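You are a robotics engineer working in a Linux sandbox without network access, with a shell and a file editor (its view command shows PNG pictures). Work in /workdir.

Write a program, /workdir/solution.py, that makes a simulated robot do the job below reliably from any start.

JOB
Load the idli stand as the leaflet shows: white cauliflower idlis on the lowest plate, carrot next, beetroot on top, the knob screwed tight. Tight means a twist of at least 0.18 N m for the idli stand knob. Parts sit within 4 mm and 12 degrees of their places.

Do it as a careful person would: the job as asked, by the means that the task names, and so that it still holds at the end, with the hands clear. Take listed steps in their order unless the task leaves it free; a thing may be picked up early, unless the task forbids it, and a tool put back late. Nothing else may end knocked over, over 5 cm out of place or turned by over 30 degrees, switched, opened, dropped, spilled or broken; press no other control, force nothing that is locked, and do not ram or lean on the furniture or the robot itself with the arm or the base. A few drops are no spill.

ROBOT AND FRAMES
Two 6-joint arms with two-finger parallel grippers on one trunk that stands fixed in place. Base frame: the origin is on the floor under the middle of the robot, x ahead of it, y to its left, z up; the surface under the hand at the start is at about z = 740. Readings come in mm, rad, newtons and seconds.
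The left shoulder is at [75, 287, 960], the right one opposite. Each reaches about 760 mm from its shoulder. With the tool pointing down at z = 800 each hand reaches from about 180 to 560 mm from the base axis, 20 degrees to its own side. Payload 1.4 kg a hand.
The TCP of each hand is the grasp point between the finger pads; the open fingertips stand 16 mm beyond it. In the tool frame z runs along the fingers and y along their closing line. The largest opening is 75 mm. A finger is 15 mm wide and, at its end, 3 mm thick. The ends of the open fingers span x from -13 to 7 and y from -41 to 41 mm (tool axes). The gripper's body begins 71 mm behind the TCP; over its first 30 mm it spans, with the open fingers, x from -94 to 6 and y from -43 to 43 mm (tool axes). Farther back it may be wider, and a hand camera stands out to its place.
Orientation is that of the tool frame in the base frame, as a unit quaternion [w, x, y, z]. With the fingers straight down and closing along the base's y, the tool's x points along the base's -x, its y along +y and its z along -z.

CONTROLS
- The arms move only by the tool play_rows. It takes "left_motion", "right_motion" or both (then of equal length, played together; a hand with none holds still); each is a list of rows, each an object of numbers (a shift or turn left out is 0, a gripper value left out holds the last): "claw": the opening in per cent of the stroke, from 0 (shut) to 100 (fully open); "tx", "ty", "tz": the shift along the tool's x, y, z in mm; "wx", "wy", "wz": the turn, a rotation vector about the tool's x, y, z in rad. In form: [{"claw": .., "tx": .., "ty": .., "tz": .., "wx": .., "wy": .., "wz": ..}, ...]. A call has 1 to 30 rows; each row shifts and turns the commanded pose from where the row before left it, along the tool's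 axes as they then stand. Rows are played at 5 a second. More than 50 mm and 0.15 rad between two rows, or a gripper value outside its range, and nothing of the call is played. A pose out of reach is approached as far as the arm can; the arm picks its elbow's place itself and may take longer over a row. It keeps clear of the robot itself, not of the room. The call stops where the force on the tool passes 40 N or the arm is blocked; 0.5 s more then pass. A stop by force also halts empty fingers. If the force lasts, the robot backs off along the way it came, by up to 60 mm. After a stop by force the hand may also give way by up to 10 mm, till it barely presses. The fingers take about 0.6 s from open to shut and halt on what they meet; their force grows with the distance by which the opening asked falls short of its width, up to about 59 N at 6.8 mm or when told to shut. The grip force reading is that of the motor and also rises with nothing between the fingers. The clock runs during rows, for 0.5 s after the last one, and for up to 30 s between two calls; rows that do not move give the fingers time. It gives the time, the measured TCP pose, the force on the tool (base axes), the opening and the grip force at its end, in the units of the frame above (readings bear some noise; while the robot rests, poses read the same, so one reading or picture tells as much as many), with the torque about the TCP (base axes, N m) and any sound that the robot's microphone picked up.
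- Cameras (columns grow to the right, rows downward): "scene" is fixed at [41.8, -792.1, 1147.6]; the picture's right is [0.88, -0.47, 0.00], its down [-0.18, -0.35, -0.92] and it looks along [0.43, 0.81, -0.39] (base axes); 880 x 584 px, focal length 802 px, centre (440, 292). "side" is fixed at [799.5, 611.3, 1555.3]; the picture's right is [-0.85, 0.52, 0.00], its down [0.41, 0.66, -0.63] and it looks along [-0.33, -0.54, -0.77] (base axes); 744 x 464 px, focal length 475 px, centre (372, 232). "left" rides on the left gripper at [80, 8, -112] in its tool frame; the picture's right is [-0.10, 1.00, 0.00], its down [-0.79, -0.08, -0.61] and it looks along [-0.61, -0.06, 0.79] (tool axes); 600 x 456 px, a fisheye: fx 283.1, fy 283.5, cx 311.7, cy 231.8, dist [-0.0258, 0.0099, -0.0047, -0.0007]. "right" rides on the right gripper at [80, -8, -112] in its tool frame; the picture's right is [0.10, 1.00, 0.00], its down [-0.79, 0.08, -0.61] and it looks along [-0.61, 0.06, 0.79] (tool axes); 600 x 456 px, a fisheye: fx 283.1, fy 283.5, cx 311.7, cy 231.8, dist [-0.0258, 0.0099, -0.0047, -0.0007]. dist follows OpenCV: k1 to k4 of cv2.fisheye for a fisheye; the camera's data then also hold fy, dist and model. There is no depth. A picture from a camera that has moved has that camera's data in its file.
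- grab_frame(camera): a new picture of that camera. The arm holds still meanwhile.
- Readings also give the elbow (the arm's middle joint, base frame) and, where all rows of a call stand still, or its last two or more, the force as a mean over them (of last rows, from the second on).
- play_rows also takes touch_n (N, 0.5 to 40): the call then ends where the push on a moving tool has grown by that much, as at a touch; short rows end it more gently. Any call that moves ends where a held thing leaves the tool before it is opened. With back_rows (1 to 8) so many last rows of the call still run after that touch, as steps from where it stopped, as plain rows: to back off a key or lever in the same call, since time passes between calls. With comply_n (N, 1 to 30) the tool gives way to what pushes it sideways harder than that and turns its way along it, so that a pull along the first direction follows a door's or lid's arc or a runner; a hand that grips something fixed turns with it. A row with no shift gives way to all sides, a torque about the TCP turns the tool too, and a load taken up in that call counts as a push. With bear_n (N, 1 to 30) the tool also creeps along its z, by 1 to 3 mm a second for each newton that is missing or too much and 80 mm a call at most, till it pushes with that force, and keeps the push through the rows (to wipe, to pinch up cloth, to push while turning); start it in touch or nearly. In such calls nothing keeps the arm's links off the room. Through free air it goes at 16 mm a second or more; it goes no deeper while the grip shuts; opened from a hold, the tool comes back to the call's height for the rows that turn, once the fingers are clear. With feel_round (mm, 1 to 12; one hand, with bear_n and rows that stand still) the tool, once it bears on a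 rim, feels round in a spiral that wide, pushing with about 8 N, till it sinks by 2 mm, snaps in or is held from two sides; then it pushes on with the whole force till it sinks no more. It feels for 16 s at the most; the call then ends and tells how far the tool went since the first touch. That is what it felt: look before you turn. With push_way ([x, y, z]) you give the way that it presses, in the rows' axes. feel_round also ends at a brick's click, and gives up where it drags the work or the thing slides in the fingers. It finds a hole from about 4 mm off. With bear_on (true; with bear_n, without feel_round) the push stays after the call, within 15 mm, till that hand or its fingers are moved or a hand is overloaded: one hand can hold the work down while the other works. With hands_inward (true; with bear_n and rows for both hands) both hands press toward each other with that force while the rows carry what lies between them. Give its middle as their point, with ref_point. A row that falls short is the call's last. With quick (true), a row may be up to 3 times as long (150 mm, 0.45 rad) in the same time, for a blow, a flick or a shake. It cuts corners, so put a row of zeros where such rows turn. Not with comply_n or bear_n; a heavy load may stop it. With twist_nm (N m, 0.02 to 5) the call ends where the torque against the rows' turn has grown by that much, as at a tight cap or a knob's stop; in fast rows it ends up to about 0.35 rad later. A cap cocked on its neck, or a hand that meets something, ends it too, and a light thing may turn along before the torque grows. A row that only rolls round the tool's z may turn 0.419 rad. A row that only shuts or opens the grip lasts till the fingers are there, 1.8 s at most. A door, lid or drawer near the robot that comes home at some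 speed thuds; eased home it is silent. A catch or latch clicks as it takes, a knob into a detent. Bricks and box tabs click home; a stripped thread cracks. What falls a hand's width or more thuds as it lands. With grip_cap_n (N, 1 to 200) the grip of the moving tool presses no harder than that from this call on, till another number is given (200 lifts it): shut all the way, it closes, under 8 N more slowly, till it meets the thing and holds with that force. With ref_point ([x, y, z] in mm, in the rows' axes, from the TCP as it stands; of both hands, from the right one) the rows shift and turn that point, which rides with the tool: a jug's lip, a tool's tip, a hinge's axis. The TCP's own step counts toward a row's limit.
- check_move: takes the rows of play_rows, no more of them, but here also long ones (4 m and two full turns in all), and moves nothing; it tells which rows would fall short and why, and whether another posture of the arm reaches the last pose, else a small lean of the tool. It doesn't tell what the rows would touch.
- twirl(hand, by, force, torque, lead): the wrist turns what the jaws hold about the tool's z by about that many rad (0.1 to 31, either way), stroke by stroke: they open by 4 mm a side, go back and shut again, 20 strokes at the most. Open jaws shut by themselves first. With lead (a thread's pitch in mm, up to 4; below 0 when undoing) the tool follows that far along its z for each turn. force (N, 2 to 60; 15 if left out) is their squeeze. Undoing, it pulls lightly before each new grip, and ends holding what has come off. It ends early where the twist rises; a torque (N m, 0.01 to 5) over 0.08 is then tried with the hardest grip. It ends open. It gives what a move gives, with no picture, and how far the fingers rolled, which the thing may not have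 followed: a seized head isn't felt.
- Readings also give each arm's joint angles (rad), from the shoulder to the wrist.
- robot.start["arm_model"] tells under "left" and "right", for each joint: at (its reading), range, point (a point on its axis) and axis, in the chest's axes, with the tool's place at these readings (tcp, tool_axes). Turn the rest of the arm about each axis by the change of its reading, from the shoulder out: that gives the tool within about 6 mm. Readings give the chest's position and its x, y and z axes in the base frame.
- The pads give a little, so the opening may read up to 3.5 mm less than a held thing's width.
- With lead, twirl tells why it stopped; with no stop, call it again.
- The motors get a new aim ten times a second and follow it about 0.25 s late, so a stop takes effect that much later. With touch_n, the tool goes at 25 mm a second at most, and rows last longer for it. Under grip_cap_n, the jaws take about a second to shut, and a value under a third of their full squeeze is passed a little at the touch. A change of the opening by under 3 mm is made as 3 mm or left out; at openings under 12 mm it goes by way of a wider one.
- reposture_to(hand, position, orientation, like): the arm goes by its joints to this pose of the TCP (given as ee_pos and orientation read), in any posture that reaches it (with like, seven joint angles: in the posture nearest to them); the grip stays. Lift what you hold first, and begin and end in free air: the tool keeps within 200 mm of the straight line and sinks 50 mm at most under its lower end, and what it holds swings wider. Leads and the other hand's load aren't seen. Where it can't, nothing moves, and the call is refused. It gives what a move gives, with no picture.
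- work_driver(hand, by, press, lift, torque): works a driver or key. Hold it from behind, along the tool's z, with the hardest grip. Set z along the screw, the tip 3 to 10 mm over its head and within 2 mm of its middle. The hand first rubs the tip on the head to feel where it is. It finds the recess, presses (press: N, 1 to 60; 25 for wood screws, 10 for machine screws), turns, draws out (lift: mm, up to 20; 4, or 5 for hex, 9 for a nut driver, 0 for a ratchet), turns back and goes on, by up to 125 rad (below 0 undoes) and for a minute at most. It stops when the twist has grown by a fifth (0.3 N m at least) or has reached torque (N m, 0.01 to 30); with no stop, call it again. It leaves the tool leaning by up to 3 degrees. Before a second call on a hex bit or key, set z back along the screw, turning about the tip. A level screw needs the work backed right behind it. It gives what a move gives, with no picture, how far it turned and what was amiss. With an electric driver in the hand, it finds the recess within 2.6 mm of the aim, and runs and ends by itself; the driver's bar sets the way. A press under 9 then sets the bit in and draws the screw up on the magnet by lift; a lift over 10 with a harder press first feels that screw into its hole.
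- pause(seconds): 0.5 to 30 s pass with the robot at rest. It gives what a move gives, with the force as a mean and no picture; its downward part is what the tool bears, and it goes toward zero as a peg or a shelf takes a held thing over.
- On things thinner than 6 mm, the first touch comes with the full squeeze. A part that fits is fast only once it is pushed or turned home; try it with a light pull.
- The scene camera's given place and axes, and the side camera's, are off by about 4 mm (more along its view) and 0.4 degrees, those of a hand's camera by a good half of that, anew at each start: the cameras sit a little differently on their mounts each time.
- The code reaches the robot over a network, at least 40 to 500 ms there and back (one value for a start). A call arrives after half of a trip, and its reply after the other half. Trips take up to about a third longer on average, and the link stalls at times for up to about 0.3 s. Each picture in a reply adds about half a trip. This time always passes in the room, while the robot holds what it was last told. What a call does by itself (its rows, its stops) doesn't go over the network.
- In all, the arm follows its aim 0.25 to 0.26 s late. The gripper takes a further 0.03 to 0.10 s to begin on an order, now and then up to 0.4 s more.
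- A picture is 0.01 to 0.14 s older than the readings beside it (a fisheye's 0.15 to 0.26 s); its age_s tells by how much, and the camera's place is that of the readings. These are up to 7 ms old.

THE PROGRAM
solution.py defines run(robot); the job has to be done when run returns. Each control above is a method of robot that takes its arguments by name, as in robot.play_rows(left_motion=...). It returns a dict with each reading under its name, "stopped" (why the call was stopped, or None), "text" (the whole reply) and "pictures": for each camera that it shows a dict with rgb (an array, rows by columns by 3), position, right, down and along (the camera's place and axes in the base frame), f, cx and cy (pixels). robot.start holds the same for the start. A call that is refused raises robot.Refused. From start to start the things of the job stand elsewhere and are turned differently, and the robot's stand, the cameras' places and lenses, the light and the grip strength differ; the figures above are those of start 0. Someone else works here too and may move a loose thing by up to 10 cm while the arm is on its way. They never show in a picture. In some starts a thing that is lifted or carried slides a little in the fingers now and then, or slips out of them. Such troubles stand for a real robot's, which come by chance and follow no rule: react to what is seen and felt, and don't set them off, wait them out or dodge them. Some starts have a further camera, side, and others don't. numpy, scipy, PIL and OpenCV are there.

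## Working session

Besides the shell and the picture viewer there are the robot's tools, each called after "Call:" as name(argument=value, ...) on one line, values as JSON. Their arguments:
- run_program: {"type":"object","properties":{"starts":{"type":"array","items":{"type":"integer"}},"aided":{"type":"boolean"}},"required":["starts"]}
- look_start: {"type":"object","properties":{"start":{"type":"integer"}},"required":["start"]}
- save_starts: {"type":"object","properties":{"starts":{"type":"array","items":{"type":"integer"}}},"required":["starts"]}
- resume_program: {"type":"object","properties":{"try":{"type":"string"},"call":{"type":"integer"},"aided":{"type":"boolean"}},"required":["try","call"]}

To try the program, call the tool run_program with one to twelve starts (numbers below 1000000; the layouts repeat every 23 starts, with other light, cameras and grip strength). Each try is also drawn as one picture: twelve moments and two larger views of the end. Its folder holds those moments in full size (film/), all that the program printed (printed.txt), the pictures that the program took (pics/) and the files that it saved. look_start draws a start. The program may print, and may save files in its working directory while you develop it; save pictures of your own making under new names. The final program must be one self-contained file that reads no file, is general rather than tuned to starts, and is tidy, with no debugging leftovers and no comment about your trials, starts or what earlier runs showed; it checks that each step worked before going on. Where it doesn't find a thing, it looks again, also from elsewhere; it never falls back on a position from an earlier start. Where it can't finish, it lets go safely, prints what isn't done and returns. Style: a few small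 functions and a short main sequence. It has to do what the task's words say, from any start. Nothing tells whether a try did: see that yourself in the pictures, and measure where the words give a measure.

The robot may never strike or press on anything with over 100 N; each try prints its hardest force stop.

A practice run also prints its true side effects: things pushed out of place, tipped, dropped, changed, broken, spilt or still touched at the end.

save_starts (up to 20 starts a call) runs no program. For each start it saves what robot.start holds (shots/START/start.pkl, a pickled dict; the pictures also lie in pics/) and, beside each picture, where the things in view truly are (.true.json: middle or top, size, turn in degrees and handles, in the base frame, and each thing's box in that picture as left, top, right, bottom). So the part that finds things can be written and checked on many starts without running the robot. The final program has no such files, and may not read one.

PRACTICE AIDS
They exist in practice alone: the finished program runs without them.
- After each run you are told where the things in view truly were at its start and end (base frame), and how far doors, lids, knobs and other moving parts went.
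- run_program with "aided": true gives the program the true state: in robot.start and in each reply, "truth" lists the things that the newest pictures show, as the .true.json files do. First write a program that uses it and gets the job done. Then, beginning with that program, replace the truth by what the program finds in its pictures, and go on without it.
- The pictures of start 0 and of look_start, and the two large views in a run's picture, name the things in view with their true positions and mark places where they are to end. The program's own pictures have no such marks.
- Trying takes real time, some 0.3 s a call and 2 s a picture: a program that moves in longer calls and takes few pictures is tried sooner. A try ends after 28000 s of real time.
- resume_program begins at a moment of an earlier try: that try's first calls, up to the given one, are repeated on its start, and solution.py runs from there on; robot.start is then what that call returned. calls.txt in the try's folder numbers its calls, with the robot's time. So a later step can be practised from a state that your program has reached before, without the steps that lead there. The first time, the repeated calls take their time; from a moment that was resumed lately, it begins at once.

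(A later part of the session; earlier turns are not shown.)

```bash
cd /workdir && cat src/g_hold.py src/h_job.py
```

```text
# ---------------------------------------------------------------- taking and setting down

# How each kind is handled: height of the pads, height of the approach above that, opening to come with,
# least and greatest width when held, squeeze (N), weight (N).
Handling = namedtuple('Handling', 'height hover opening least most squeeze weight')
HANDLING = {'spacer': Handling(751.5, 55, 40, 19, 23.5, 200, 0.3), 'plate': Handling(764.5, 55, 42, 19, 23.5, 200, 1.5),
            'idli': Handling(759.5, 55, 64, 45, 55, 4, 0.3), 'knob': Handling(764, 55, 50, 29, 36, 200, 0.3),
            'foot': Handling(865, 70, 40, 6, 8.6, 200, 4.4)}
Grip = namedtuple('Grip', 'arm heading lean end')  # end: the heading at the goal
HEADINGS = np.arange(36) * 10 * DEG


class Load:
    """What a hand holds: its middle c, from the pads, and its axes, both in the tool's axes."""

    def __init__(self, arm, thing, yaw):
        p, R = arm.pose()
        self.name, self.kind, self.width, self.origin = thing.name, thing.kind, arm.gap, (thing.c, yaw)
        self.c, self.axes = (thing.c - p) @ R * [1, 0, 1], R.T @ rot(2, yaw)

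    def hull(self):
        """Points around the load."""
        radius, height, _ = SHAPES[self.kind]
        rims = [(radius + 3) * ring(16) + UP * (z - height) for z in (TABLE, min(TOPS[self.kind], height + 14))]
        return self.c + np.concatenate(rims) @ self.axes.T

    def pose_for(self, c, yaw):
        """The hand's pose that has the load level at c."""
        R = rot(2, yaw) @ self.axes.T
        return c - R @ self.c, R

    def measure(self, view, p, R):
        """See how a spacer or a plate now sits in the fingers of a hand at this pose."""
        c, axes = p + R @ self.c, R @ self.axes
        if self.kind == 'spacer':
            shift, score = view.locate([c + radius * ring(40) @ axes.T for radius in (11.1, 6.9)], 6)
            dev.log('   held', shift @ R, score)  #dev
            self.c = self.c + (score > 0.55) * shift @ R * [1, 0, 1]
        elif self.kind == 'plate':
            ahead, across = np.cross(R[:, 1], UP), R[:, 1]
            guesses = grid([8, 10, 0.3, 0.3], (9, 7, 13, 15)) @ block_diag([ahead, UP], [across, UP])
            if pose := view.plate_pose(c, axes, guesses, np.array([3, 3, 3, 0.05, 0.05, 0.05])):
                self.c, self.axes = (pose[0] - p) @ R, R.T @ pose[1]


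def grip_points(thing, c):
    """Where the pads hold the thing when its middle is at c, and where they hover above that."""
    how = HANDLING[thing.kind]
    p = c + UP * (how.height - SHAPES[thing.kind][1])
    return p, p + how.hover * UP


def costs(arm, thing, points, lean):
    """The awkwardness of having the pads at these points with the thing, for each heading."""
    balls, cylinders = hand_balls(HANDLING[thing.kind].opening), obstacles(arm, thing)
    return np.array([awkwardness(arm, points, tool(heading, lean), balls, cylinders) for heading in HEADINGS])


def choose_grip(arms, thing, goals, leans, askew=None):
    """The easiest grip to bring a thing's middle through the goals, or None.

    askew(heading, end), if given, has to be zero but for quarter turns."""
    start, end = np.meshgrid(HEADINGS, HEADINGS, indexing='ij')
    penalty = 0.1 * abs(wrap(start - end)) + sum(10 * (QUARTER / 2 - abs(wrap(start - h, QUARTER))) for h in thing.failed_headings)
    if askew:
        penalty[abs(wrap(askew(start, end), QUARTER)) > 5.01 * DEG] = np.inf
    best, least = None, np.inf
    for rank, lean in enumerate(np.array(leans) * DEG):
        for arm in arms:
            total = penalty + 0.3 * rank + costs(arm, thing, grip_points(thing, thing.c), lean)[:, None]
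            if total.min() + 1.5 < least:
                total += costs(arm, thing, [grip_points(thing, c)[0] for c in goals], lean)
                if total.min() < least:
                    best, least = Grip(arm, start.flat[total.argmin()], lean, end.flat[total.argmin()]), total.min()
    dev.log(' grip', thing.name, thing.c, best and (best[0].name, np.array(best[1:]) / DEG), least)  #dev
    return best


def hover(arms, thing, grip):
    """Look at a thing from just above where it is to be taken."""
    arm, was = grip.arm, thing.c
    park(arms, arm)
    arm.grip(HANDLING[thing.kind].opening)
    travel(arm, grip_points(thing, thing.c)[1], tool(grip.heading, grip.lean))
    view = arm.look()
    if thing.last_seen != arm.world.looks or apart(thing.c, was) > 8:
        thing.sightings = 1
        raise Trouble(f'the {thing.kind} is not where it was')
    if thing.kind == 'plate':
        thing.yaw = view.plate_yaw(thing.sighting.c)
        if thing.yaw is None:
            thing.failed_headings.append(grip.heading)
            raise Trouble('the steam holes of a plate do not show')


def take(thing, grip):
    """Go down on a thing, grip it and lift it. Returns its yaw at the grip's goal."""
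    arm, how, R = grip.arm, HANDLING[thing.kind], tool(grip.heading, grip.lean)
    p, above = grip_points(thing, thing.c)
    arm.line(p, R)
    arm.settle(p, R, 1.5)
    arm.grip(0, how.squeeze)
    dev.log(' gripped', thing.name, arm.gap, arm.pose()[0] - p)  #dev
    if not how.least <= arm.gap <= how.most:
        thing.failed_headings.append(grip.heading)
        arm.world.loosen(thing, 3)
        raise Trouble(f'the fingers did not close squarely on the {thing.kind}')
    yaw = grip.heading if thing.yaw is None else thing.yaw
    arm.held, arm.weight = Load(arm, thing, yaw), how.weight
    arm.world.things.remove(thing)
    arm.line(above, R)
    arm.look()
    return yaw + grip.end - grip.heading


def let_go(arm):
    """Take the weight off the arm, open the fingers and draw back."""
    how, arm.held, arm.weight = HANDLING[arm.held.kind], None, 0.0
    arm.follow([arm.q])
    arm.grip(how.opening, how.squeeze)
    rise(arm)


def rise(arm):
    """Go straight up from the table or the stand, and off the rod if the hand is at it."""
    p, R = arm.pose()
    rods = [t for t in [arm.world.stand, *arm.world.loose('foot')] if t and apart(t.c, p) < 25]
    top = ROD_TOP + (45 if arm.held else 25) if rods else min(p[2] + 50, ROD_TOP + 25)
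    if top > p[2]:
        arm.line(np.r_[p[:2], top], R)


def set_down(arm, place, yaw):
    """Put the load on the table."""
    load, world = arm.held, arm.world
    c = np.r_[place[:2], SHAPES[load.kind][1]]
    p, R = load.pose_for(c, yaw)
    travel(arm, p + 55 * UP, R)
    arm.look()
    if any(apart(t.c, c) < SHAPES[t.kind][0] + SHAPES[load.kind][0] for t in world.loose(*PARTS)):
        raise Trouble(f'something lies where the {load.kind} was to go')
    p, R = load.pose_for(c, yaw)
    arm.line(p + 6 * UP, R)
    arm.settle(p + 6 * UP, R, 3, 3)
    arm.line(p - 2 * UP, R)
    p, R = arm.pose()
    thing = world.add(load.name, np.r_[(p + R @ load.c)[:2], c[2]], (4, 4, 0.5))
    thing.sightings = 2
    let_go(arm)
    arm.look()
    if thing.last_seen != world.looks:
        raise Trouble(f'the {load.kind} is not where it was put')
    return thing


# ---------------------------------------------------------------- room on the table

def short(value, least):
    return np.maximum(least - value, 0)


def cheapest(cost):
    if not np.isfinite(cost.min()):
        raise Trouble('there is no room on the table')
    return CELLS[np.unravel_index(cost.argmin(), cost.shape)]


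def choose_site(world):
    """A place for the stand that both hands reach well."""
    reach = np.sort([distances(shoulder(side)) for side in (1, -1)], 0)
    cost = np.where(world.room() < 68, np.inf, short(400, reach[0]) + short(460, reach[1]) + short(CELLS[..., 0], 310))
    for t in world.loose('plate', *COLOURS):
        cost += 0.3 * short(distances(t.c), 185) + np.where(distances(t.c) < 71 + SHAPES[t.kind][0], np.inf, 0)
    for t in world.loose('spacer', 'knob'):
        cost += 8 * (distances(t.c) < 145)
    return cheapest(cost)


def shift(arms, thing, users):
    """Move a part to a free place away from the stand's site that one of the users reaches well."""
    world, radius = arms[0].world, SHAPES[thing.kind][0]
    reach = np.min([distances(shoulder(arm.side)) for arm in users], 0)
    others = [distances(t.c) - SHAPES[t.kind][0] for t in world.things if t is not thing]
    room, away = np.min([world.room(), *others], 0) - radius, distances(world.site) - radius
    cost = 4 * short(room, 34) + 3 * short(away, 155) + 2 * short(440, reach) + short(CELLS[..., 0], 280) + short(reach, 250)
    cost = np.where((room < 12) | (away < 90) | (distances(thing.c) < 30), np.inf, cost + 0.05 * distances(thing.c))
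    for _ in range(8):
        c = np.r_[cheapest(cost)[:2], thing.c[2]]
        if grip := choose_grip(arms, thing, [c, c + 55 * UP], (0, -15, -30, -40, -48)):
            hover(arms, thing, grip)
            return set_down(grip.arm, c, take(thing, grip))
        cost[distances(c) < 70] = np.inf
    raise Trouble(f'the {thing.kind} is out of reach')


def clear_site(arms, radius):
    """Move the small parts off the stand's site."""
    world = arms[0].world
    for thing in world.loose('spacer', 'knob'):
        if thing in world.things and apart(thing.c, world.site) < radius:
            shift(arms, thing, [knob_arm(arms)] if thing.kind == 'knob' else arms)


def knob_arm(arms):
    """The arm that is nearer to the stand: only that one can turn the knob upright."""
    return min(arms, key=lambda arm: apart(shoulder(arm.side), arm.world.site))


def fetch(arms, users, name, goals, leans):
    """Have one of the users take a part so that its middle can be brought through the goals.

    A part that lies awkwardly is moved first. Returns the arm and the part's yaw at the goals."""
    world = arms[0].world
    for _ in range(3):
        if not world.loose(name):
            raise Trouble(f'there is no {name} to be seen')
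        for thing in world.loose(name):
            grip = choose_grip(users, thing, goals, leans)
            if grip and name == 'plate':
                hover(arms, thing, grip)
                grip = choose_grip(users, thing, goals, leans, lambda start, end: thing.yaw + end - start - world.rod_yaw)
            if grip:
                hover(arms, thing, grip)
                return grip.arm, take(thing, grip)
        shift(arms, world.loose(name)[0], users)
    raise Trouble(f'no {name} can be brought to the stand')


# ---------------------------------------------------------------- finding the parts

# Places of the left hand from which the table is looked over: x, y, z, heading and lean in degrees.
OUTLOOKS = [(380, 300, 970, 180, -10), (400, 250, 950, -100, 20), (350, 120, 965, -115, 12), (350, 40, 970, 170, -12),
            (470, 110, 965, 165, -25), (490, 330, 930, 180, -20), (330, 340, 890, 100, 20), (300, 380, 890, -100, 20)]
FAR_OUTLOOKS = [(530, 400, 900, 180, -25), (480, 450, 900, 120, 0), (550, 250, 940, 180, -30), (520, 300, 900, -120, 0),
                (540, 100, 960, 130, -20), (400, 480, 900, 180, 0), (260, 160, 960, 100, 0)]


def look_from(arms, arm, outlook):
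    """Take a picture from one of the outlooks, mirrored for the right hand."""
    x, y, z, heading, lean = outlook
    q = within_reach(arm, np.array([x, y * arm.side, z], float), tool(heading * arm.side * DEG, lean * DEG))
    if q is not None:
        park(arms, arm)
        travel(arm, *arm.pose(q))
        arm.look()


def survey(arms):
    """Look the table over with both hands, which also shows the errors of their readings."""
    for arm in arms:
        arm.look()
        arm.jump(arm.solve(PARKED * [1, arm.side, 1], tool(np.pi, -0.15)))
    for arm in arms:
        for outlook in OUTLOOKS:
            look_from(arms, arm, outlook)


def search(arms):
    """Look from place after place, beginning where a hand is, until no part is missing."""
    world = arms[0].world
    for arm in sorted(arms, key=lambda a: -apart(a.pose()[0], PARKED * [1, a.side, 1])):
        here = arm.pose()[0] * [1, arm.side, 1]
        for outlook in sorted(OUTLOOKS + FAR_OUTLOOKS, key=lambda o: apart(o, here)):
            if not world.missing():
                return
            dev.log(' missing', dict(world.missing()))  #dev
            look_from(arms, arm, outlook)
            if any(t.sightings == 1 and t.last_seen == world.looks and t.name in world.missing() for t in world.things):
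                look_from(arms, arm, np.add(outlook, (-15, 15, 10, 0, 0)))


# ---------------------------------------------------------------- the steps

def place_stand(arms, name):
    """Carry the stand to where both hands reach it. Gripping its square rod tells how that is turned."""
    world = arms[0].world
    if world.site is None:
        world.site = choose_site(world)
    dev.log('site', world.site, [apart(world.site, shoulder(side)) for side in (1, -1)])  #dev
    clear_site(arms, 85)
    if not world.loose(name):
        raise Trouble('the stand is not to be seen')
    stand, yaw = world.loose(name)[0], bearing(world.site, shoulder(-1))
    c = np.r_[world.site[:2], stand.c[2]]
    grip = choose_grip(arms, stand, grip_free(c), (-35, -45, -55, -25), lambda start, end: end - yaw)
    if not grip:
        raise Trouble('the stand is out of reach')
    hover(arms, stand, grip)
    world.rod_yaw = take(stand, grip)
    world.stand = set_down(grip.arm, c, world.rod_yaw)


def grip_free(c):
    return [c, c + 70 * UP]


def on_rod(world, kind, z):
    """The middle of a part on the rod's line whose underside is at z."""
    return np.r_[world.stand.c[:2], z + SHAPES[kind][1] - TABLE]


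def lower(arm, z, yaw, aside=0):
    """Move the load along the rod until its underside is at z; tells how far above that it stays."""
    p, R = arm.held.pose_for(on_rod(arm.world, arm.held.kind, z) + aside, yaw)
    arm.line(p, R)
    dev.log(' lower', z, arm.pose()[0] - p, arm.gap)  #dev
    return arm.pose()[0][2] - p[2]


def find_stud(arm, yaw, depth):
    """Set the load's hole on the stud, trying around if need be, until it goes down by depth."""
    world, load = arm.world, arm.held
    travel(arm, *load.pose_for(on_rod(world, load.kind, ROD_TOP + 22), yaw))
    arm.look()
    for aside in np.r_[np.zeros((2, 3)), 2.5 * ring(6), 5 * ring(8)]:
        lower(arm, ROD_TOP + 7, yaw, aside)
        arm.look()
        arm.settle(*load.pose_for(on_rod(world, load.kind, ROD_TOP + 7) + aside, yaw), 0.7, 2.5)
        if lower(arm, ROD_TOP - 13, yaw, aside) < 13 - depth:
            return
        world.loosen(world.stand, 0.5)
    raise Trouble(f'the {load.kind} does not go onto the rod')


def thread_on(arms, name):
    """Put a spacer or a plate over the rod and lower it onto the stack."""
    world = arms[0].world
    if name == 'plate':
        clear_site(arms, 140)
    lowest = max(world.seat, 790 - (HANDLING[name].height - TABLE))  # any lower, the rod meets the hand's camera
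    goals = [on_rod(world, name, z) for z in (ROD_TOP + 22, lowest)]
    arm, yaw = fetch(arms, arms, name, goals, (20, 25, 15, 5, -10, -25))
    if name == 'plate':
        yaw += wrap(world.rod_yaw - yaw, QUARTER)
    find_stud(arm, yaw, 7)
    for wiggle in np.array([0, 6, -6, 13, -13, 22, -22, 33, -33, 45]) * DEG:
        if lower(arm, max(ROD_TOP - 32, lowest), yaw + wiggle) < 6:
            break
        lower(arm, ROD_TOP - 10, yaw + wiggle)
    else:
        raise Trouble(f'the {name} does not pass onto the square of the rod')
    if lower(arm, lowest, yaw + wiggle) > 5:
        raise Trouble(f'the {name} sticks on the rod')
    let_go(arm)
    world.loosen(world.stand, 1.5)
    if name == 'plate':
        if world.stand in world.things:
            world.things.remove(world.stand)
        world.stand, world.filled = world.add(name, on_rod(world, name, world.seat), (2, 2, 3)), []
    world.seat += STACKED[name]
    view = arm.look()
    if name == 'plate':
        note_plate(world, view)
        dev.log(' plate at', world.stand.c, world.stand.last_seen == world.looks, world.rod_yaw / DEG % 90)  #dev


def note_plate(world, view):
    """Take the stand's yaw from its top plate, if that shows."""
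    yaw = view.plate_yaw(world.stand.c)
    if yaw is not None:
        world.rod_yaw += wrap(yaw - world.rod_yaw, QUARTER)
    return yaw is not None


def serve(arms, name):
    """Put an idli into an empty cup of the top plate, and set it right if it does not sit in the middle."""
    world = arms[0].world
    cup = min({0, 1, 2, 3} - set(world.filled))
    c = world.cup(cup)
    arm, yaw = fetch(arms, arms, name, [c + 3 * UP, c + 35 * UP, np.r_[c[:2], ROD_TOP + 20]], (0, -10, 10, -20, -30))
    origin = arm.held.origin
    for limit in (2.5, 2.5, 3, 3.5):
        travel(arm, *arm.held.pose_for(world.cup(cup) + 35 * UP, yaw))
        note_plate(world, arm.look())
        p, R = arm.held.pose_for(world.cup(cup), yaw)
        arm.line(p + 5 * UP, R)
        arm.settle(p + 3 * UP, R)
        let_go(arm)
        view = arm.look()
        shift, score = view.locate([view.outline('idli', world.cup(cup))], 9)
        dev.log(' in cup', shift, score)  #dev
        if score > 0.5 and np.linalg.norm(shift) < limit:
            world.filled.append(cup)
            return
        take(world.add(name, world.cup(cup) + shift + UP), Grip(arm, yaw, np.arcsin(R[2, 0]), yaw))
        arm.held.origin = origin
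    raise Trouble('the idli does not sit in its cup')


def wind(arm, z, start, end, press):
    """Turn the upright hand about the rod from one heading to another while it presses down (N)."""
    arm.weight, p = -press, np.r_[arm.world.stand.c[:2], z]
    arm.follow([arm.solve(p, tool(h)) for h in np.linspace(start, end, int(abs(end - start) / 0.125) + 2)[1:]], 15 if press > 5 else 40)


def screw_knob(arms, name):
    """Set the knob on the stud and screw it down, half a turn to each grip, until it is tight."""
    world, arm = arms[0].world, knob_arm(arms)
    middle = bearing(world.stand.c, shoulder(arm.side))
    fetch(arms, [arm], name, [on_rod(world, name, ROD_TOP + 22), on_rod(world, name, world.seat)], (0,))
    first, last, z = middle + QUARTER, middle - QUARTER, world.seat + HANDLING[name].height - TABLE + 2
    find_stud(arm, first, 4)
    wind(arm, arm.pose()[0][2], first, last, 4)
    arm.weight = 0.0
    dev.log(' pull', lower(arm, ROD_TOP + 6, last))  #dev
    lower(arm, ROD_TOP - 8, last)
    arm.held, heading, press, idle = None, last, 2, []
    for _ in range(150):
        if heading < last + 0.01:
            wind(arm, z, heading, heading, 0)
            arm.grip(HANDLING[name].opening)
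            wind(arm, z, heading, first, 0)
            arm.settle(np.r_[world.stand.c[:2], z], tool(first))
            arm.grip(0)
            heading = first
            wind(arm, z, heading, heading, press)
        step, yaw = min(45 * DEG if press < 5 else 9 * DEG, heading - last), world.rod_yaw
        wind(arm, z, heading, heading - step, press)
        heading, twist = heading - step, arm.twist - np.median(idle or [0.06])
        world.loosen(world.stand, 0.5)
        note_plate(world, arm.look())
        spun = yaw - world.rod_yaw
        dev.log(' wind', (heading - middle) / DEG, 'press', press, 'twist', arm.twist, twist, 'spun', wrap(spun, QUARTER) / DEG, arm.gap, arm.pose()[0] - np.r_[world.stand.c[:2], z])  #dev
        if press > 5 and twist > 0.33:
            break
        if press < 5 and (abs(spun) > 4 * DEG or twist > 0.2):
            press = 20
            wind(arm, z, heading, heading, press)
        elif press < 5:
            idle.append(arm.twist)
    else:
        raise Trouble('the knob does not come tight')
    wind(arm, z, heading, heading + 0.03, 0)
    arm.play_rows([arm.q, arm.q])
    arm.grip(HANDLING[name].opening)
    arm.line(arm.pose()[0] + 35 * UP, arm.pose()[1])
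    arm.look()


STEPS = {'foot': place_stand, 'spacer': thread_on, 'plate': thread_on, 'knob': screw_knob, **dict.fromkeys(COLOURS, serve)}


def free_hands(arms):
    """Put back what a hand still holds, and draw an empty hand back from its work."""
    for arm in arms:
        if arm.held:
            rise(arm)
            set_down(arm, *arm.held.origin)
        elif arm.pose()[0][2] < ROD_TOP + 20:
            arm.weight = 0.0
            arm.grip(max(arm.gap + 10, 40))
            rise(arm)
            arm.look()


def add_part(arms, name):
    """Do one step of the leaflet; after trouble, put things in order and begin it again."""
    for attempt in range(8):
        try:
            if attempt:
                free_hands(arms)
            if attempt or name == PARTS[0]:
                search(arms)
            return STEPS[name](arms, name)
        except Trouble as trouble:
            print(f'{name}: {trouble}')
            dev.log('TROUBLE', name, trouble); dev.truth()  #dev
    raise Trouble(f'the {name} could not be put in its place')


def run(robot):
    robot = dev.Tape(robot)  #dev
    world = World()
    arms = [Arm(robot, name, world) for name in ('left', 'right')]
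    try:
        survey(arms)
        dev.keep(arms)  #dev
        while world.todo:
            add_part(arms, world.todo[0])
            world.todo.pop(0)
            dev.done(world)  #dev
        park(arms)
    except (Trouble, robot.Refused) as trouble:
        print(f'Stopped: {trouble}. Not done: {", ".join(world.todo)}')
        dev.log('GIVEN UP', trouble)  #dev
        free_hands(arms)
        park(arms)
```

```bash
cd /workdir && cat dev/dev.py dev/build.py dev/replay.py tmp/s3.py; ls runs/013_start0; for i in 0 5 8; do echo == $i; grep -E "wind|pull|TROUBLE|GIVEN|site|plate at|in cup" runs/013_start$i/log.txt | cut -c1-150 | tail -70; done | head -150
```

```text
import pickle,os,time,json,traceback,numpy as np,cv2
np.set_printoptions(precision=1,suppress=True,linewidth=220)
F=None; RB=None; SHOW=None
def fmt(a):
    if isinstance(a,(float,np.floating)): return '%.2f'%a
    if isinstance(a,(list,tuple)): return '['+' '.join(map(fmt,a))+']'
    return str(a)
def log(*a):
    s=f'{RB.n if RB else 0:4d} '+' '.join(map(fmt,a))
    if F: F.write(s+'\n'); F.flush()
    else: print(s)
def looked(arm,v):
    W=arm.world
    log('  look',W.looks,arm.name,arm.pose()[0],''.join(t.kind[0] if t.sightings>1 else t.kind[0].upper() for t,s in v.pairs),len(W.things),'local',W.x[arm.slot[6:12]]*1e3)
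    if SHOW: SHOW(arm,v)
def draw(v,W):
    m=v.lens['rgb'].copy()
    for t in W.things:
        if np.hypot(*(t.c-v.t)[:2])>3*(v.t[2]-740): continue
        cv2.polylines(m,[np.int32(v.project(v.outline(t.kind,t.c))*16)],True,(255,0,0) if t.last_seen==W.looks else (0,0,255),1,cv2.LINE_AA,4)
    return m
def light(r):
    r=dict(r)
    if 'pictures' in r: r['pictures']={c:dict(p,rgb=cv2.imencode('.png',p['rgb'])[1]) for c,p in r['pictures'].items()}
    return r
def load(run):
    out=[]
    with open(run+'/calls.pkl','rb') as f:
        while True:
            try: out.append(pickle.load(f))
            except EOFError: return out
class End(BaseException): pass
class Tape:
    """Logs the robot's calls; can first replay the calls of an earlier run."""
    def __init__(s,robot,replay=None,upto=10**9,write=True):
        global F,RB; RB=s
        s.robot,s.n,s.old,s.upto,s.f=robot,0,load(replay) if replay else [],upto,None
        s.Refused=robot.Refused if robot else type('Refused',(Exception,),{})
        if write: F=open('log.txt','w'); s.f=open('calls.pkl','wb')
        s.start=s.next('start',{})
    def next(s,name,kw):
        if s.n<len(s.old) and s.n<=s.upto:
            e=s.old[s.n]
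            if e['name']!=name: raise End(f'replay diverged at {s.n}: {name} for {e["name"]}')
            r=dict(e['r'])
            if 'pictures' in r: r['pictures']={c:dict(p,rgb=cv2.imdecode(p['rgb'],1)) for c,p in r['pictures'].items()}
        elif s.robot is None: raise End('end of tape')
        else:
            r=s.robot.start if name=='start' else getattr(s.robot,name)(**kw)
            e=dict(name=name,kw=kw,r=light(r),dir=os.getcwd(),k=s.n)
        if s.f: pickle.dump(e,s.f); s.f.flush()
        if r.get('stopped'): log('STOPPED',r['stopped'])
        ex=[l for l in r.get('text','').split('\n') if l and not l.startswith(('left_','right_','chest','t:')) and 'joints allow' not in l]
        if ex and name not in('start','grab_frame'): log('TEXT',name,ex)
        if r.get('truth'): s.truth=r['truth']['things'] if isinstance(r['truth'],dict) else r['truth']
        s.t=r.get('t',s.__dict__.get('t',0)); s.n+=1; return r
    def __getattr__(s,name):
        if name.startswith('_') or name=='truth': raise AttributeError(name)
        return lambda **kw:s.next(name,kw)
def things(): return getattr(RB,'__dict__',{}).get('truth') or []
def truth():
    if things(): log('TRUE',[(t['name'].replace('small ','').replace('idli','').strip()[:5],np.array(t['centre']),int(t['yaw']),int(t['tilt'])) for t in things()])
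def done(W):
    log('DONE',len(W.todo),'left; t',RB.t)
def keep(arms):
    W=arms[0].world
    log('MAP',[(t.name,t.c[:2],t.sightings) for t in W.things],'missing',dict(W.missing()))
    if F: pickle.dump(dict(x=W.x,P=W.P,bare=W.bare,back=W.back,things=[(t.name,t.c,t.sightings) for t in W.things]),open('map.pkl','wb'))
import glob,re,sys
def build(): return ''.join(open(f).read() for f in sorted(glob.glob('/workdir/src/[a-z]_*.py')))
if __name__=='__main__':
    s=build(); d=s.replace('import cv2\n','import cv2\nimport dev\n',1); open('/workdir/dev/core.py','w').write(d)
    if sys.argv[1:2]==['dev']:
        if len(sys.argv)>2: d=d.replace('dev.Tape(robot)',f'dev.Tape(robot,"/workdir/runs/{sys.argv[2]}",{sys.argv[3]})')
        open('/workdir/solution.py','w').write("import os,sys; os.environ['OMP_NUM_THREADS']=os.environ['OPENBLAS_NUM_THREADS']='1'; sys.path.insert(0,'/workdir/dev')\n"+d)
    if sys.argv[1:2]==['final']:
        open('/workdir/solution.py','w').write(''.join(l for l in s.splitlines(True) if not l.rstrip().endswith('#dev')))
import os; os.environ['OMP_NUM_THREADS']=os.environ['OPENBLAS_NUM_THREADS']='1'
import sys; sys.path.insert(0,'/workdir/dev')
import dev; from core import *; from sheet import sheet
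def looks(run,upto=10**9):
    """Feed a run's readings and pictures to a fresh map, ignoring what the program did."""
    rb=dev.Tape(None,run,write=False); W=World(); A={n:Arm(rb,n,W) for n in('left','right')}
    while rb.n<min(len(rb.old),upto):
        e=rb.old[rb.n]
        if e['name']=='grab_frame' and e['kw']['camera'] in A: a=A[e['kw']['camera']]; yield rb.n,a,a.look(),W,rb
        else:
            r=rb.next(e['name'],{})
            if 'left_ee_pos' in r:
                for a in A.values(): a.note(r)
def ortho(v,c,half,step,R=np.eye(3)):
    a=np.arange(-half,half+1e-6,step); G=np.stack([*np.meshgrid(a,-a),np.zeros((len(a),)*2)],-1)@R.T+c
    return v.at(v.lens['rgb'],v.project(G))
import sys; sys.path.insert(0,'/workdir/dev')
import dev,cv2,numpy as np; from sheet import sheet
L=dev.load(sys.argv[1]); a=int(sys.argv[2]); b=int(sys.argv[3]) if len(sys.argv)>3 else 10**6
ims=[];lab=[]
for i,e in enumerate(L):
    if a<=i<=b and e['name']=='grab_frame':
        c=e['kw']['camera']; m=cv2.imdecode(e['r']['pictures'][c]['rgb'],1)
        ims.append(m[100:330,130:430] if c=='scene' else m[70:340,140:490]); lab.append(i)
    if a<=i<=b and e['name']=='twirl': print(i,e['kw'],e['r']['text'])
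sheet(ims,'/workdir/tmp/a.png',4,lab,(450,345))
calls.pkl
calls.txt
film
film.png
log.txt
map.pkl
pics
printed.txt
solution.py
== 0
 656  wind -54.00 press 20 twist 0.05 -0.01 spun 0.09 31.90 [ 0.5  5.9 -1.2]
 658  wind -63.00 press 20 twist 0.07 0.01 spun -0.09 31.90 [ 1.4  5.9 -1.1]
 660  wind -72.00 press 20 twist 0.11 0.04 spun 0.14 31.90 [ 2.2  5.5 -1.3]
 662  wind -81.00 press 20 twist 0.07 0.01 spun 0.10 31.90 [ 3.   5.2 -1.1]
 664  wind -90.00 press 20 twist 0.04 -0.03 spun 0.09 31.90 [ 2.9  4.5 -1.6]
 677  wind 81.00 press 20 twist 0.07 0.01 spun -0.12 31.90 [ 0.7  0.8 -0.6]
 679  wind 72.00 press 20 twist 0.04 -0.03 spun -0.08 31.90 [ 0.7  0.7 -0.6]
 681  wind 63.00 press 20 twist 0.07 0.01 spun 0.04 31.90 [ 0.7  0.7 -0.7]
 683  wind 54.00 press 20 twist 0.05 -0.01 spun 0.10 31.90 [ 0.7  0.5 -0.9]
 685  wind 45.00 press 20 twist 0.06 -0.01 spun 0.02 31.90 [ 0.5  0.4 -0.5]
 687  wind 36.00 press 20 twist 0.04 -0.03 spun -0.23 31.90 [ 0.8  0.2 -1.2]
 689  wind 27.00 press 20 twist 0.05 -0.01 spun 0.13 31.90 [ 0.5  0.  -0.7]
 691  wind 18.00 press 20 twist 0.07 0.01 spun 0.07 31.90 [ 0.5 -0.1 -0.7]
 693  wind 9.00 press 20 twist 0.06 -0.01 spun -0.03 31.90 [ 0.4 -0.  -0.8]
 695  wind 0.00 press 20 twist 0.04 -0.03 spun -0.06 31.90 [ 0.1 -0.1 -0.7]
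 697  wind -9.00 press 20 twist 0.07 0.01 spun 0.07 31.90 [ 0.1 -0.1 -0.8]
 699  wind -18.00 press 20 twist 0.12 0.05 spun -0.02 31.90 [-0.   0.  -0.6]
 701  wind -27.00 press 20 twist 0.08 0.01 spun -0.01 31.90 [-0.  -0.3 -1.3]
 703  wind -36.00 press 20 twist 0.07 0.01 spun -0.00 31.90 [-0.3 -0.1 -0.9]
 705  wind -45.00 press 20 twist 0.07 0.01 spun 0.01 31.90 [-0.4 -0.2 -1. ]
 707  wind -54.00 press 20 twist 0.07 0.01 spun -0.08 31.90 [-0.5 -0.  -0.6]
 709  wind -63.00 press 20 twist 0.09 0.02 spun 0.07 31.90 [-0.6  0.2 -0.8]
 711  wind -72.00 press 20 twist 0.09 0.02 spun -0.06 31.90 [-0.7  0.3 -0.7]
 713  wind -81.00 press 20 twist 0.10 0.04 spun 0.09 31.90 [-0.7  0.2 -1.3]
 715  wind -90.00 press 20 twist 0.09 0.02 spun 0.02 31.90 [-0.8  0.4 -1.1]
 728  wind 81.00 press 20 twist 0.00 -0.07 spun 0.14 31.50 [ 3.4  2.5 -1.8]
 730  wind 72.00 press 20 twist 0.06 -0.01 spun 0.21 31.50 [ 3.5  2.  -1.8]
 732  wind 63.00 press 20 twist 0.03 -0.04 spun -0.02 31.50 [ 3.6  1.5 -1.8]
 734  wind 54.00 press 20 twist 0.08 0.01 spun -0.02 31.50 [ 3.8  0.9 -2.1]
 736  wind 45.00 press 20 twist 0.07 0.01 spun 0.01 31.50 [ 3.8  0.3 -2. ]
 738  wind 36.00 press 20 twist 0.08 0.01 spun -0.13 31.50 [ 3.9 -0.5 -2.3]
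 740  wind 27.00 press 20 twist 0.06 -0.01 spun -0.07 31.50 [ 3.5 -0.9 -1.8]
 742  wind 18.00 press 20 twist 0.07 0.01 spun 0.08 31.50 [ 3.3 -1.5 -1.9]
 744  wind 9.00 press 20 twist 0.07 0.01 spun -0.05 31.50 [ 3.  -2.1 -2.3]
 746  wind 0.00 press 20 twist 0.10 0.04 spun 0.16 31.50 [ 2.5 -2.5 -2. ]
 748  wind -9.00 press 20 twist 0.07 0.01 spun -0.18 31.50 [ 2.  -2.9 -2. ]
 750  wind -18.00 press 20 twist 0.07 0.01 spun -0.14 31.50 [ 1.3 -3.  -1.7]
 752  wind -27.00 press 20 twist 0.04 -0.03 spun 0.18 31.50 [ 0.7 -3.3 -2.1]
 754  wind -36.00 press 20 twist 0.06 -0.01 spun -0.17 31.50 [ 0.1 -3.2 -1.6]
 756  wind -45.00 press 20 twist 0.06 -0.01 spun 0.06 31.50 [-0.6 -3.3 -1.9]
 758  wind -54.00 press 20 twist 0.11 0.04 spun 0.17 31.50 [-1.1 -3.3 -2.3]
 760  wind -63.00 press 20 twist 0.05 -0.01 spun -0.07 31.50 [-1.8 -3.1 -2.4]
 762  wind -72.00 press 20 twist 0.11 0.04 spun 0.01 31.50 [-2.2 -2.9 -2.2]
 764  wind -81.00 press 20 twist 0.06 -0.01 spun 0.07 31.50 [-2.8 -2.5 -2.5]
 766  wind -90.00 press 20 twist 0.08 0.01 spun 0.08 31.50 [-2.6 -2.5 -2. ]
 779  wind 81.00 press 20 twist 0.04 -0.03 spun 0.17 31.50 [ 3.8  2.8 -0.9]
 781  wind 72.00 press 20 twist 0.03 -0.04 spun 0.10 31.50 [ 4.1  2.3 -0.9]
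 783  wind 63.00 press 20 twist 0.05 -0.01 spun -0.09 31.50 [ 4.4  1.7 -1.4]
 785  wind 54.00 press 20 twist 0.09 0.02 spun -0.09 31.50 [ 4.6  1.  -1.3]
 787  wind 45.00 press 20 twist 0.08 0.01 spun 0.08 31.50 [ 4.5  0.1 -1.5]
 789  wind 36.00 press 20 twist 0.03 -0.04 spun -0.11 31.50 [ 4.4 -0.5 -1.2]
 791  wind 27.00 press 20 twist 0.03 -0.04 spun 0.11 31.50 [ 4.3 -1.4 -1.8]
 793  wind 18.00 press 20 twist 0.12 0.05 spun 0.00 31.50 [ 4.  -1.9 -1.3]
 795  wind 9.00 press 20 twist 0.07 0.01 spun -0.14 31.50 [ 3.6 -2.6 -1.7]
 797  wind 0.00 press 20 twist 0.05 -0.01 spun 0.07 31.50 [ 2.9 -3.  -1.3]
 799  wind -9.00 press 20 twist 0.09 0.02 spun -0.05 31.50 [ 2.3 -3.3 -0.8]
 801  wind -18.00 press 20 twist 0.06 -0.01 spun -0.06 31.50 [ 1.7 -3.7 -1.2]
 803  wind -27.00 press 20 twist 0.06 -0.01 spun 0.08 31.50 [ 1.  -3.9 -1.4]
 805  wind -36.00 press 20 twist 0.10 0.04 spun 0.06 31.50 [ 0.4 -4.3 -1.9]
 807  wind -45.00 press 20 twist 0.12 0.05 spun 0.22 31.50 [-0.6 -4.2 -1.2]
 809  wind -54.00 press 20 twist 0.07 0.01 spun 0.16 31.50 [-1.2 -4.  -1.3]
 811  wind -63.00 press 20 twist 0.07 0.01 spun 0.26 31.50 [-2.  -3.7 -1.2]
 813  wind -72.00 press 20 twist 0.10 0.04 spun 0.42 31.50 [-2.6 -3.4 -1.7]
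 815  wind -81.00 press 20 twist 0.15 0.08 spun 0.44 31.50 [-3.3 -2.8 -1.1]
 817  wind -90.00 press 20 twist 0.18 0.11 spun -0.00 31.50 [-4.7 -1.3 -2.7]
 830  wind 81.00 press 20 twist 0.18 0.11 spun 0.80 31.50 [ 3.7  2.9 -3.2]
 832  wind 72.00 press 20 twist 0.22 0.15 spun 0.23 31.50 [ 3.8  2.5 -3.2]
 834  wind 63.00 press 20 twist 0.31 0.24 spun 0.21 31.50 [ 4.   1.9 -3.4]
 836  wind 54.00 press 20 twist 0.39 0.33 spun 0.86 31.50 [ 4.   1.3 -3. ]
 838  wind 45.00 press 20 twist 0.43 0.36 spun 2.85 31.50 [ 3.9  0.6 -3.8]
== 5
  39 site [356.  32. 740.] [399.30 444.79]
 140  plate at [357.4  32.4 780.2] True 49.97
 160  in cup [ 0.8 -0.9  0. ] 0.74
 174  in cup [ 2. -1.  0.] 0.76
 189  in cup [-1.7  1.6  0. ] 0.60
 205  in cup [-1.1  0.1  0. ] 0.82
 250  plate at [357.2  31.9 824.1] True 50.31
 267  in cup [-0.7 -1.3  0. ] 0.91
 282  in cup [ 1.5 -0.6  0. ] 0.77
 300  in cup [-0.5  0.6  0. ] 0.78
 315  in cup [ 1.3 -1.8  0. ] 0.91
 359  plate at [357.2  32.1 868. ] False 50.69
 376  in cup [-1.1 -0.8  0. ] 0.91
 393  in cup [0.3 0.4 0. ] 0.89
 407  in cup [ 0.5 -0.6  0. ] 0.87
 423  in cup [-0.1  0.   0. ] 0.90
 485  pull -12.68
 494  wind 45.00 press 2 twist 0.06 0.00 spun -0.05 31.70 [ 0.  -0.6 -0.6]
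 496  wind 0.00 press 2 twist 0.05 -0.01 spun 0.09 31.70 [ 0.3  0.  -1.1]
 498  wind -45.00 press 2 twist 0.08 0.03 spun 0.02 31.70 [-0.6 -0.8 -1. ]
 500  wind -90.00 press 2 twist 0.06 0.00 spun 0.02 31.70 [-0.5 -0.6 -0.7]
 507  wind 45.00 press 2 twist 0.02 -0.04 spun -0.05 31.70 [ 1.8 -0.4 -2.6]
 509  wind 0.00 press 2 twist 0.05 -0.01 spun 0.09 31.70 [ 1.2 -1.7 -2.4]
 511  wind -45.00 press 2 twist 0.07 0.02 spun 0.04 31.70 [ 0.5 -2.4 -2.3]
 513  wind -90.00 press 2 twist 0.07 0.01 spun -0.20 31.70 [-0.5 -1.3 -2.2]
 521  wind 45.00 press 2 twist 0.05 -0.01 spun 0.14 31.70 [-0.2 -0.5 -0.9]
 523  wind 0.00 press 2 twist 0.06 0.00 spun 0.02 31.70 [-0.3 -0.  -0.6]
 525  wind -45.00 press 2 twist 0.06 0.00 spun 0.08 31.70 [ 0.  -0.6 -0.9]
 527  wind -90.00 press 2 twist 0.04 -0.02 spun 0.02 31.70 [ 0.5 -0.8 -0.1]
 540  wind 45.00 press 2 twist 0.06 0.00 spun 0.01 31.70 [ 0.3 -0.5 -0.9]
 542  wind 0.00 press 2 twist 0.05 -0.01 spun 0.09 31.70 [ 0.2 -0.8 -1.4]
 544  wind -45.00 press 2 twist 0.06 0.00 spun 0.01 31.70 [ 0.6 -1.3 -0.5]
 546  wind -90.00 press 2 twist 0.03 -0.03 spun -0.03 31.70 [ 0.1 -1.1 -1.1]
 554  wind 45.00 press 2 twist 0.09 0.03 spun 0.09 31.70 [-0.  -0.6  0.1]
 556  wind 0.00 press 2 twist 0.08 0.02 spun -0.08 31.70 [ 0.3 -0.4  0.5]
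 558  wind -45.00 press 2 twist 0.04 -0.02 spun 0.11 31.70 [-0.  -1.1  0.6]
 560  wind -90.00 press 2 twist 0.05 -0.01 spun -0.18 31.70 [ 0.1 -0.6  0.6]
 567  wind 45.00 press 2 twist 0.03 -0.03 spun 0.11 31.70 [ 0.8 -0.4 -2. ]
 569  wind 0.00 press 2 twist 0.07 0.01 spun 0.04 31.70 [ 0.6 -0.9 -1.9]
 571  wind -45.00 press 2 twist 0.01 -0.05 spun -0.02 31.70 [ 0.1 -1.8 -2.1]
 573  wind -90.00 press 2 twist 0.00 -0.06 spun -0.02 31.70 [-0.2 -0.8 -2.1]
 580  wind 45.00 press 2 twist 0.02 -0.04 spun 0.00 31.70 [ 0.5 -0.5 -2.1]
 582  wind 0.00 press 2 twist 0.05 0.00 spun 0.16 31.70 [-0.1 -0.9 -1.4]
 584  wind -45.00 press 2 twist 0.02 -0.03 spun -0.11 31.70 [ 0.4 -1.2 -1.9]
 586  wind -90.00 press 2 twist 0.09 0.04 spun -0.04 31.70 [ 0.7 -0.4 -1.3]
 593  wind 45.00 press 2 twist 0.05 0.00 spun 0.00 31.70 [ 0.3 -0.4 -2.3]
 595  wind 0.00 press 2 twist 0.11 0.06 spun 0.03 31.70 [ 0.5 -1.2 -2.2]
 597  wind -45.00 press 2 twist 0.11 0.06 spun -0.09 31.70 [ 0.5 -1.1 -2.1]
 599  wind -90.00 press 2 twist 0.09 0.04 spun 0.10 31.70 [ 0.5 -0.8 -1.9]
 606  wind 45.00 press 2 twist 0.01 -0.04 spun -0.01 31.70 [ 0.3 -0.4 -2.6]
 608  wind 0.00 press 2 twist 0.06 0.01 spun 0.00 31.70 [-0.1 -0.6 -2.2]
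 610  wind -45.00 press 2 twist 0.08 0.03 spun -0.20 31.70 [ 0.8  0.5 -2.3]
 612  wind -90.00 press 2 twist 0.05 -0.01 spun 0.36 31.70 [-0.  -1.2 -2.1]
 619  wind 45.00 press 2 twist 0.05 -0.00 spun -0.11 31.70 [ 2.  -0.4 -2.1]
 621  wind 0.00 press 2 twist 0.05 0.00 spun 0.03 31.70 [ 1.7 -2.1 -2.6]
 623  wind -45.00 press 2 twist 0.07 0.02 spun -0.03 31.70 [ 0.3 -2.9 -2.4]
 625  wind -90.00 press 2 twist 0.06 0.01 spun -0.07 31.70 [-0.3 -2.  -2. ]
 634  wind 45.00 press 2 twist 0.06 0.00 spun 0.05 31.70 [-0.1 -0.5 -1.6]
 636  wind 0.00 press 2 twist 0.01 -0.05 spun 0.12 31.70 [-0.2 -0.7 -1.7]
 638  wind -45.00 press 2 twist 0.06 0.00 spun 0.20 31.70 [ 0.2 -1.  -1.2]
 640  wind -90.00 press 2 twist 0.25 0.19 spun 0.43 31.70 [ 0.2 -0.5 -1.3]
 648  wind 45.00 press 2 twist 0.23 0.17 spun 42.53 31.70 [ 1.  -0.5 -1.5]
 651  wind 36.00 press 20 twist 0.27 0.21 spun 0.33 31.70 [ 1.  -0.4 -2.1]
 653  wind 27.00 press 20 twist 0.42 0.36 spun 0.16 31.70 [-0.1 -0.6 -2. ]
== 8
  39 site [312.  84. 740.] [331.90 459.30]
 155  plate at [316.5  85.2 779.5] True 59.86
 172  in cup [-1.2 -0.2  0. ] 0.65
 188  in cup [ 0.8 -0.2  0. ] 0.67
 203  in cup [-1.3  1.7  0. ] 0.50
 215  in cup [-1.3  0.5  0. ] 0.51
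 230  in cup [-1.4  0.3  0. ] 0.69
 274  plate at [316.7  85.2 824. ] False 57.86
 290  in cup [-0.3  0.2  0. ] 0.91
 306  in cup [ 2.2 -1.2  0. ] 0.76
 323  in cup [ 0.5 -0.3  0. ] 0.79
 339  in cup [ 1.2 -1.6  0. ] 0.91
 390  plate at [316.   85.4 868. ] False 57.93
```

```bash
cd /workdir && for i in 0 8; do echo == $i; grep -E "pull|TROUBLE|GIVEN|site|plate at" runs/013_start$i/log.txt | cut -c1-150;  grep -E "wind" runs/013_start$i/log.txt | awk 'NR<6 || ($5==20 && !p++)' ; grep wind runs/013_start$i/log.txt | tail -4; done; for i in 1 2 3 4 6 7 9 10 11; do echo == $i;  grep -E "TROUBLE|GIVEN|site|STOPPED" runs/013_start$i/log.txt | cut -c1-130; done
```

```text
== 0
  39 site [312.  32. 740.] [367.87 416.81]
  97 TROUBLE foot the fingers did not close squarely on the foot
 100 site [312.  32. 740.] [367.87 416.81]
 169  plate at [312.6  34.9 779.6] True 50.25
 282  plate at [312.6  35.2 823.8] True 49.53
 389  plate at [312.9  35.  867.6] True 51.81
 504  pull -11.24
 516  wind 45.00 press 2 twist 0.07 0.01 spun -0.16 31.90 [-0.3 -0.3 -0.3]
 518  wind 0.00 press 2 twist 0.05 -0.02 spun 0.26 31.90 [-0.5 -0.2 -0.5]
 520  wind -45.00 press 2 twist 0.05 -0.01 spun -0.24 31.90 [-0.6  0.2 -0.5]
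 522  wind -90.00 press 2 twist 0.10 0.05 spun 0.17 31.90 [-1.   0.2 -0.6]
 531  wind 45.00 press 2 twist 0.04 -0.02 spun 0.16 31.90 [ 0.1 -0.5 -2. ]
 636  wind 36.00 press 20 twist 0.06 -0.01 spun -0.18 31.90 [-5.3  1.6 -1. ]
 832  wind 72.00 press 20 twist 0.22 0.15 spun 0.23 31.50 [ 3.8  2.5 -3.2]
 834  wind 63.00 press 20 twist 0.31 0.24 spun 0.21 31.50 [ 4.   1.9 -3.4]
 836  wind 54.00 press 20 twist 0.39 0.33 spun 0.86 31.50 [ 4.   1.3 -3. ]
 838  wind 45.00 press 20 twist 0.43 0.36 spun 2.85 31.50 [ 3.9  0.6 -3.8]
== 8
  39 site [312.  84. 740.] [331.90 459.30]
 155  plate at [316.5  85.2 779.5] True 59.86
 274  plate at [316.7  85.2 824. ] False 57.86
 390  plate at [316.   85.4 868. ] False 57.93
 498  pull -11.49
 506  wind 45.00 press 2 twist 0.08 0.02 spun -1.60 31.80 [ 0.4 -0.5 -0.2]
 508  wind 0.00 press 2 twist 0.08 0.00 spun -0.04 31.80 [-0.3 -1.2 -0.4]
 510  wind -45.00 press 2 twist 0.06 -0.02 spun -0.11 31.80 [-1.3 -1.2 -0.3]
 512  wind -90.00 press 2 twist 0.07 -0.01 spun 0.07 31.80 [-1.7 -0.5 -0.3]
 520  wind 45.00 press 2 twist 0.06 -0.02 spun 0.21 31.50 [ 0.5 -0.8  0.8]
 685  wind 36.00 press 20 twist 0.40 0.34 spun 0.30 30.30 [ 1.7 -1.1  2.7]
 667  wind -45.00 press 2 twist 0.08 0.02 spun 0.10 30.90 [ 0.6 -2.5  0.6]
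 669  wind -90.00 press 2 twist 0.13 0.07 spun 0.60 30.90 [-1.4 -2.9  0.9]
 682  wind 45.00 press 2 twist 0.23 0.17 spun 19.20 30.30 [ 1.6 -0.8  2.9]
 685  wind 36.00 press 20 twist 0.40 0.34 spun 0.30 30.30 [ 1.7 -1.1  2.7]
== 1
  39 site [312. -24. 740.] [410.46 373.74]
  42 STOPPED stopped in row 3 (right hand): the arm was blocked; the commanded pose is now the measured one
  44 TROUBLE foot stopped in row 3 (right hand): the arm was blocked; the commanded pose is now the measured one
  47 site [312. -24. 740.] [410.46 373.74]
  67 TROUBLE foot the fingers did not close squarely on the foot
  70 site [312. -24. 740.] [410.46 373.74]
 241 TROUBLE plate the plate is not where it was
 344 TROUBLE spacer the spacer is not where it was
 345 TROUBLE spacer a pose is out of reach
 346 TROUBLE spacer a pose is out of reach
 347 TROUBLE spacer a pose is out of reach
 348 TROUBLE spacer a pose is out of reach
 349 TROUBLE spacer a pose is out of reach
 350 TROUBLE spacer a pose is out of reach
 351 TROUBLE spacer a pose is out of reach
 351 GIVEN UP the spacer could not be put in its place
== 2
  49 site [316. -64. 740.] [445.01 348.18]
  75 TROUBLE foot the fingers did not close squarely on the foot
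  78 site [316. -64. 740.] [445.01 348.18]
 141 TROUBLE plate a pose is out of reach
 184 TROUBLE plate a pose is out of reach
 218 TROUBLE plate a pose is out of reach
 257 TROUBLE plate a pose is out of reach
 295 TROUBLE plate a pose is out of reach
 336 TROUBLE plate a pose is out of reach
 376 TROUBLE plate the plate sticks on the rod
 475 TROUBLE white no white can be brought to the stand
 527 TROUBLE white no white can be brought to the stand
 583 TROUBLE white no white can be brought to the stand
 633 TROUBLE white no white can be brought to the stand
 685 TROUBLE white no white can be brought to the stand
 734 TROUBLE white no white can be brought to the stand
 782 TROUBLE white no white can be brought to the stand
 835 TROUBLE white no white can be brought to the stand
 835 GIVEN UP the white could not be put in its place
== 3
  39 site [312.  -8. 740.] [397.95 385.70]
  97 TROUBLE foot the fingers did not close squarely on the foot
 100 site [312.  -8. 740.] [397.95 385.70]
 211 STOPPED stopped in row 4 (right hand): the held thing left the tool; the commanded pose is now the measured one
 213 TROUBLE white the idli slipped out of the fingers
 281 TROUBLE plate the plate is not where it was
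 372 STOPPED stopped in row 2 (right hand): the held thing left the tool; the commanded pose is now the measured one
 374 TROUBLE carrot the idli slipped out of the fingers
 470 STOPPED stopped in row 6 (right hand): the held thing left the tool; the commanded pose is now the measured one
 472 TROUBLE beetroot the idli slipped out of the fingers
 550 STOPPED stopped in row 4 (right hand): the held thing left the tool; the commanded pose is now the measured one
 552 TROUBLE knob the knob slipped out of the fingers
 617 TROUBLE knob there is no knob to be seen
 679 TROUBLE knob there is no knob to be seen
 741 TROUBLE knob there is no knob to be seen
 803 TROUBLE knob there is no knob to be seen
 865 TROUBLE knob there is no knob to be seen
 927 TROUBLE knob there is no knob to be seen
 989 TROUBLE knob there is no knob to be seen
 989 GIVEN UP the knob could not be put in its place
== 4
  69 site [328.  40. 740.] [373.40 432.92]
  91 TROUBLE foot the foot is not where it was
 103 site [328.  40. 740.] [373.40 432.92]
 111 TROUBLE foot the fingers did not close squarely on the foot
 114 site [328.  40. 740.] [373.40 432.92]
 182 TROUBLE white the idli is not where it was
 224 TROUBLE white the fingers did not close squarely on the idli
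 327 TROUBLE white the fingers did not close squarely on the idli
 429 TROUBLE white the fingers did not close squarely on the idli
 537 TROUBLE white the fingers did not close squarely on the idli
 564 TROUBLE white the table is not in the picture
 566 TROUBLE white the table is not in the picture
 568 TROUBLE white the table is not in the picture
 568 GIVEN UP the white could not be put in its place
== 6
  39 site [312.  24. 740.] [373.74 410.46]
 194 TROUBLE white the idli is not where it was put
 301 TROUBLE carrot the idli is not where it was
 307 TROUBLE carrot the idli is not where it was
 313 TROUBLE carrot the idli is not where it was
 319 TROUBLE carrot the idli is not where it was
 325 TROUBLE carrot the idli is not where it was
 331 TROUBLE carrot the idli is not where it was
 337 TROUBLE carrot the idli is not where it was
 343 TROUBLE carrot the idli is not where it was
 343 GIVEN UP the carrot could not be put in its place
== 7
  39 site [312. -40. 740.] [423.21 362.08]
 104 TROUBLE foot the fingers did not close squarely on the foot
 107 site [312. -40. 740.] [423.21 362.08]
 168 TROUBLE plate the plate sticks on the rod
 311 TROUBLE white the idli is not where it was put
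 317 TROUBLE white the idli is not where it was
 382 TROUBLE white there is no white to be seen
 444 TROUBLE white there is no white to be seen
 506 TROUBLE white there is no white to be seen
 568 TROUBLE white there is no white to be seen
 630 TROUBLE white there is no white to be seen
 692 TROUBLE white there is no white to be seen
 692 GIVEN UP the white could not be put in its place
== 9
  39 site [312.   0. 740.] [391.80 391.80]
  97 TROUBLE foot the fingers did not close squarely on the foot
 102 site [312.   0. 740.] [391.80 391.80]
 245 TROUBLE spacer the spacer is not where it was
 721 TROUBLE knob a pose is out of reach
 786 TROUBLE knob there is no knob to be seen
 848 TROUBLE knob there is no knob to be seen
 910 TROUBLE knob there is no knob to be seen
 972 TROUBLE knob there is no knob to be seen
1034 TROUBLE knob there is no knob to be seen
1096 TROUBLE knob there is no knob to be seen
1158 TROUBLE knob there is no knob to be seen
1158 GIVEN UP the knob could not be put in its place
== 10
  39 site [336.  64. 740.] [363.14 456.81]
  78 TROUBLE foot the fingers did not close squarely on the foot
  81 site [336.  64. 740.] [363.14 456.81]
 442 TROUBLE plate the plate sticks on the rod
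 545 TROUBLE beetroot the idli is not where it was
 593 TROUBLE knob the knob is not where it was
 603 TROUBLE knob the knob is not where it was
 613 TROUBLE knob the knob is not where it was
 623 TROUBLE knob the knob is not where it was
 633 TROUBLE knob the knob is not where it was
 643 TROUBLE knob the knob is not where it was
 653 TROUBLE knob the knob is not where it was
 663 TROUBLE knob the knob is not where it was
 663 GIVEN UP the knob could not be put in its place
== 11
  49 site [312. -84. 740.] [459.30 331.90]
  90 TROUBLE foot the fingers did not close squarely on the foot
  93 site [312. -84. 740.] [459.30 331.90]
  96 TROUBLE foot the foot is not where it was
 103 site [312. -84. 740.] [459.30 331.90]
 106 TROUBLE foot the foot is not where it was
 108 site [312. -84. 740.] [459.30 331.90]
 126 TROUBLE foot the foot is not where it was put
 126 site [312. -84. 740.] [459.30 331.90]
 169 TROUBLE plate the spacer is not where it was
 175 TROUBLE plate the spacer is not where it was
 181 TROUBLE plate the spacer is not where it was
 187 TROUBLE plate the spacer is not where it was
 193 TROUBLE plate the spacer is not where it was
 199 TROUBLE plate the spacer is not where it was
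 205 TROUBLE plate the spacer is not where it was
 211 STOPPED stopped in row 3 (right hand): the arm was blocked; the commanded pose is now the measured one
 213 TROUBLE plate stopped in row 3 (right hand): the arm was blocked; the commanded pose is now the measured one
 213 GIVEN UP the plate could not be put in its place
```

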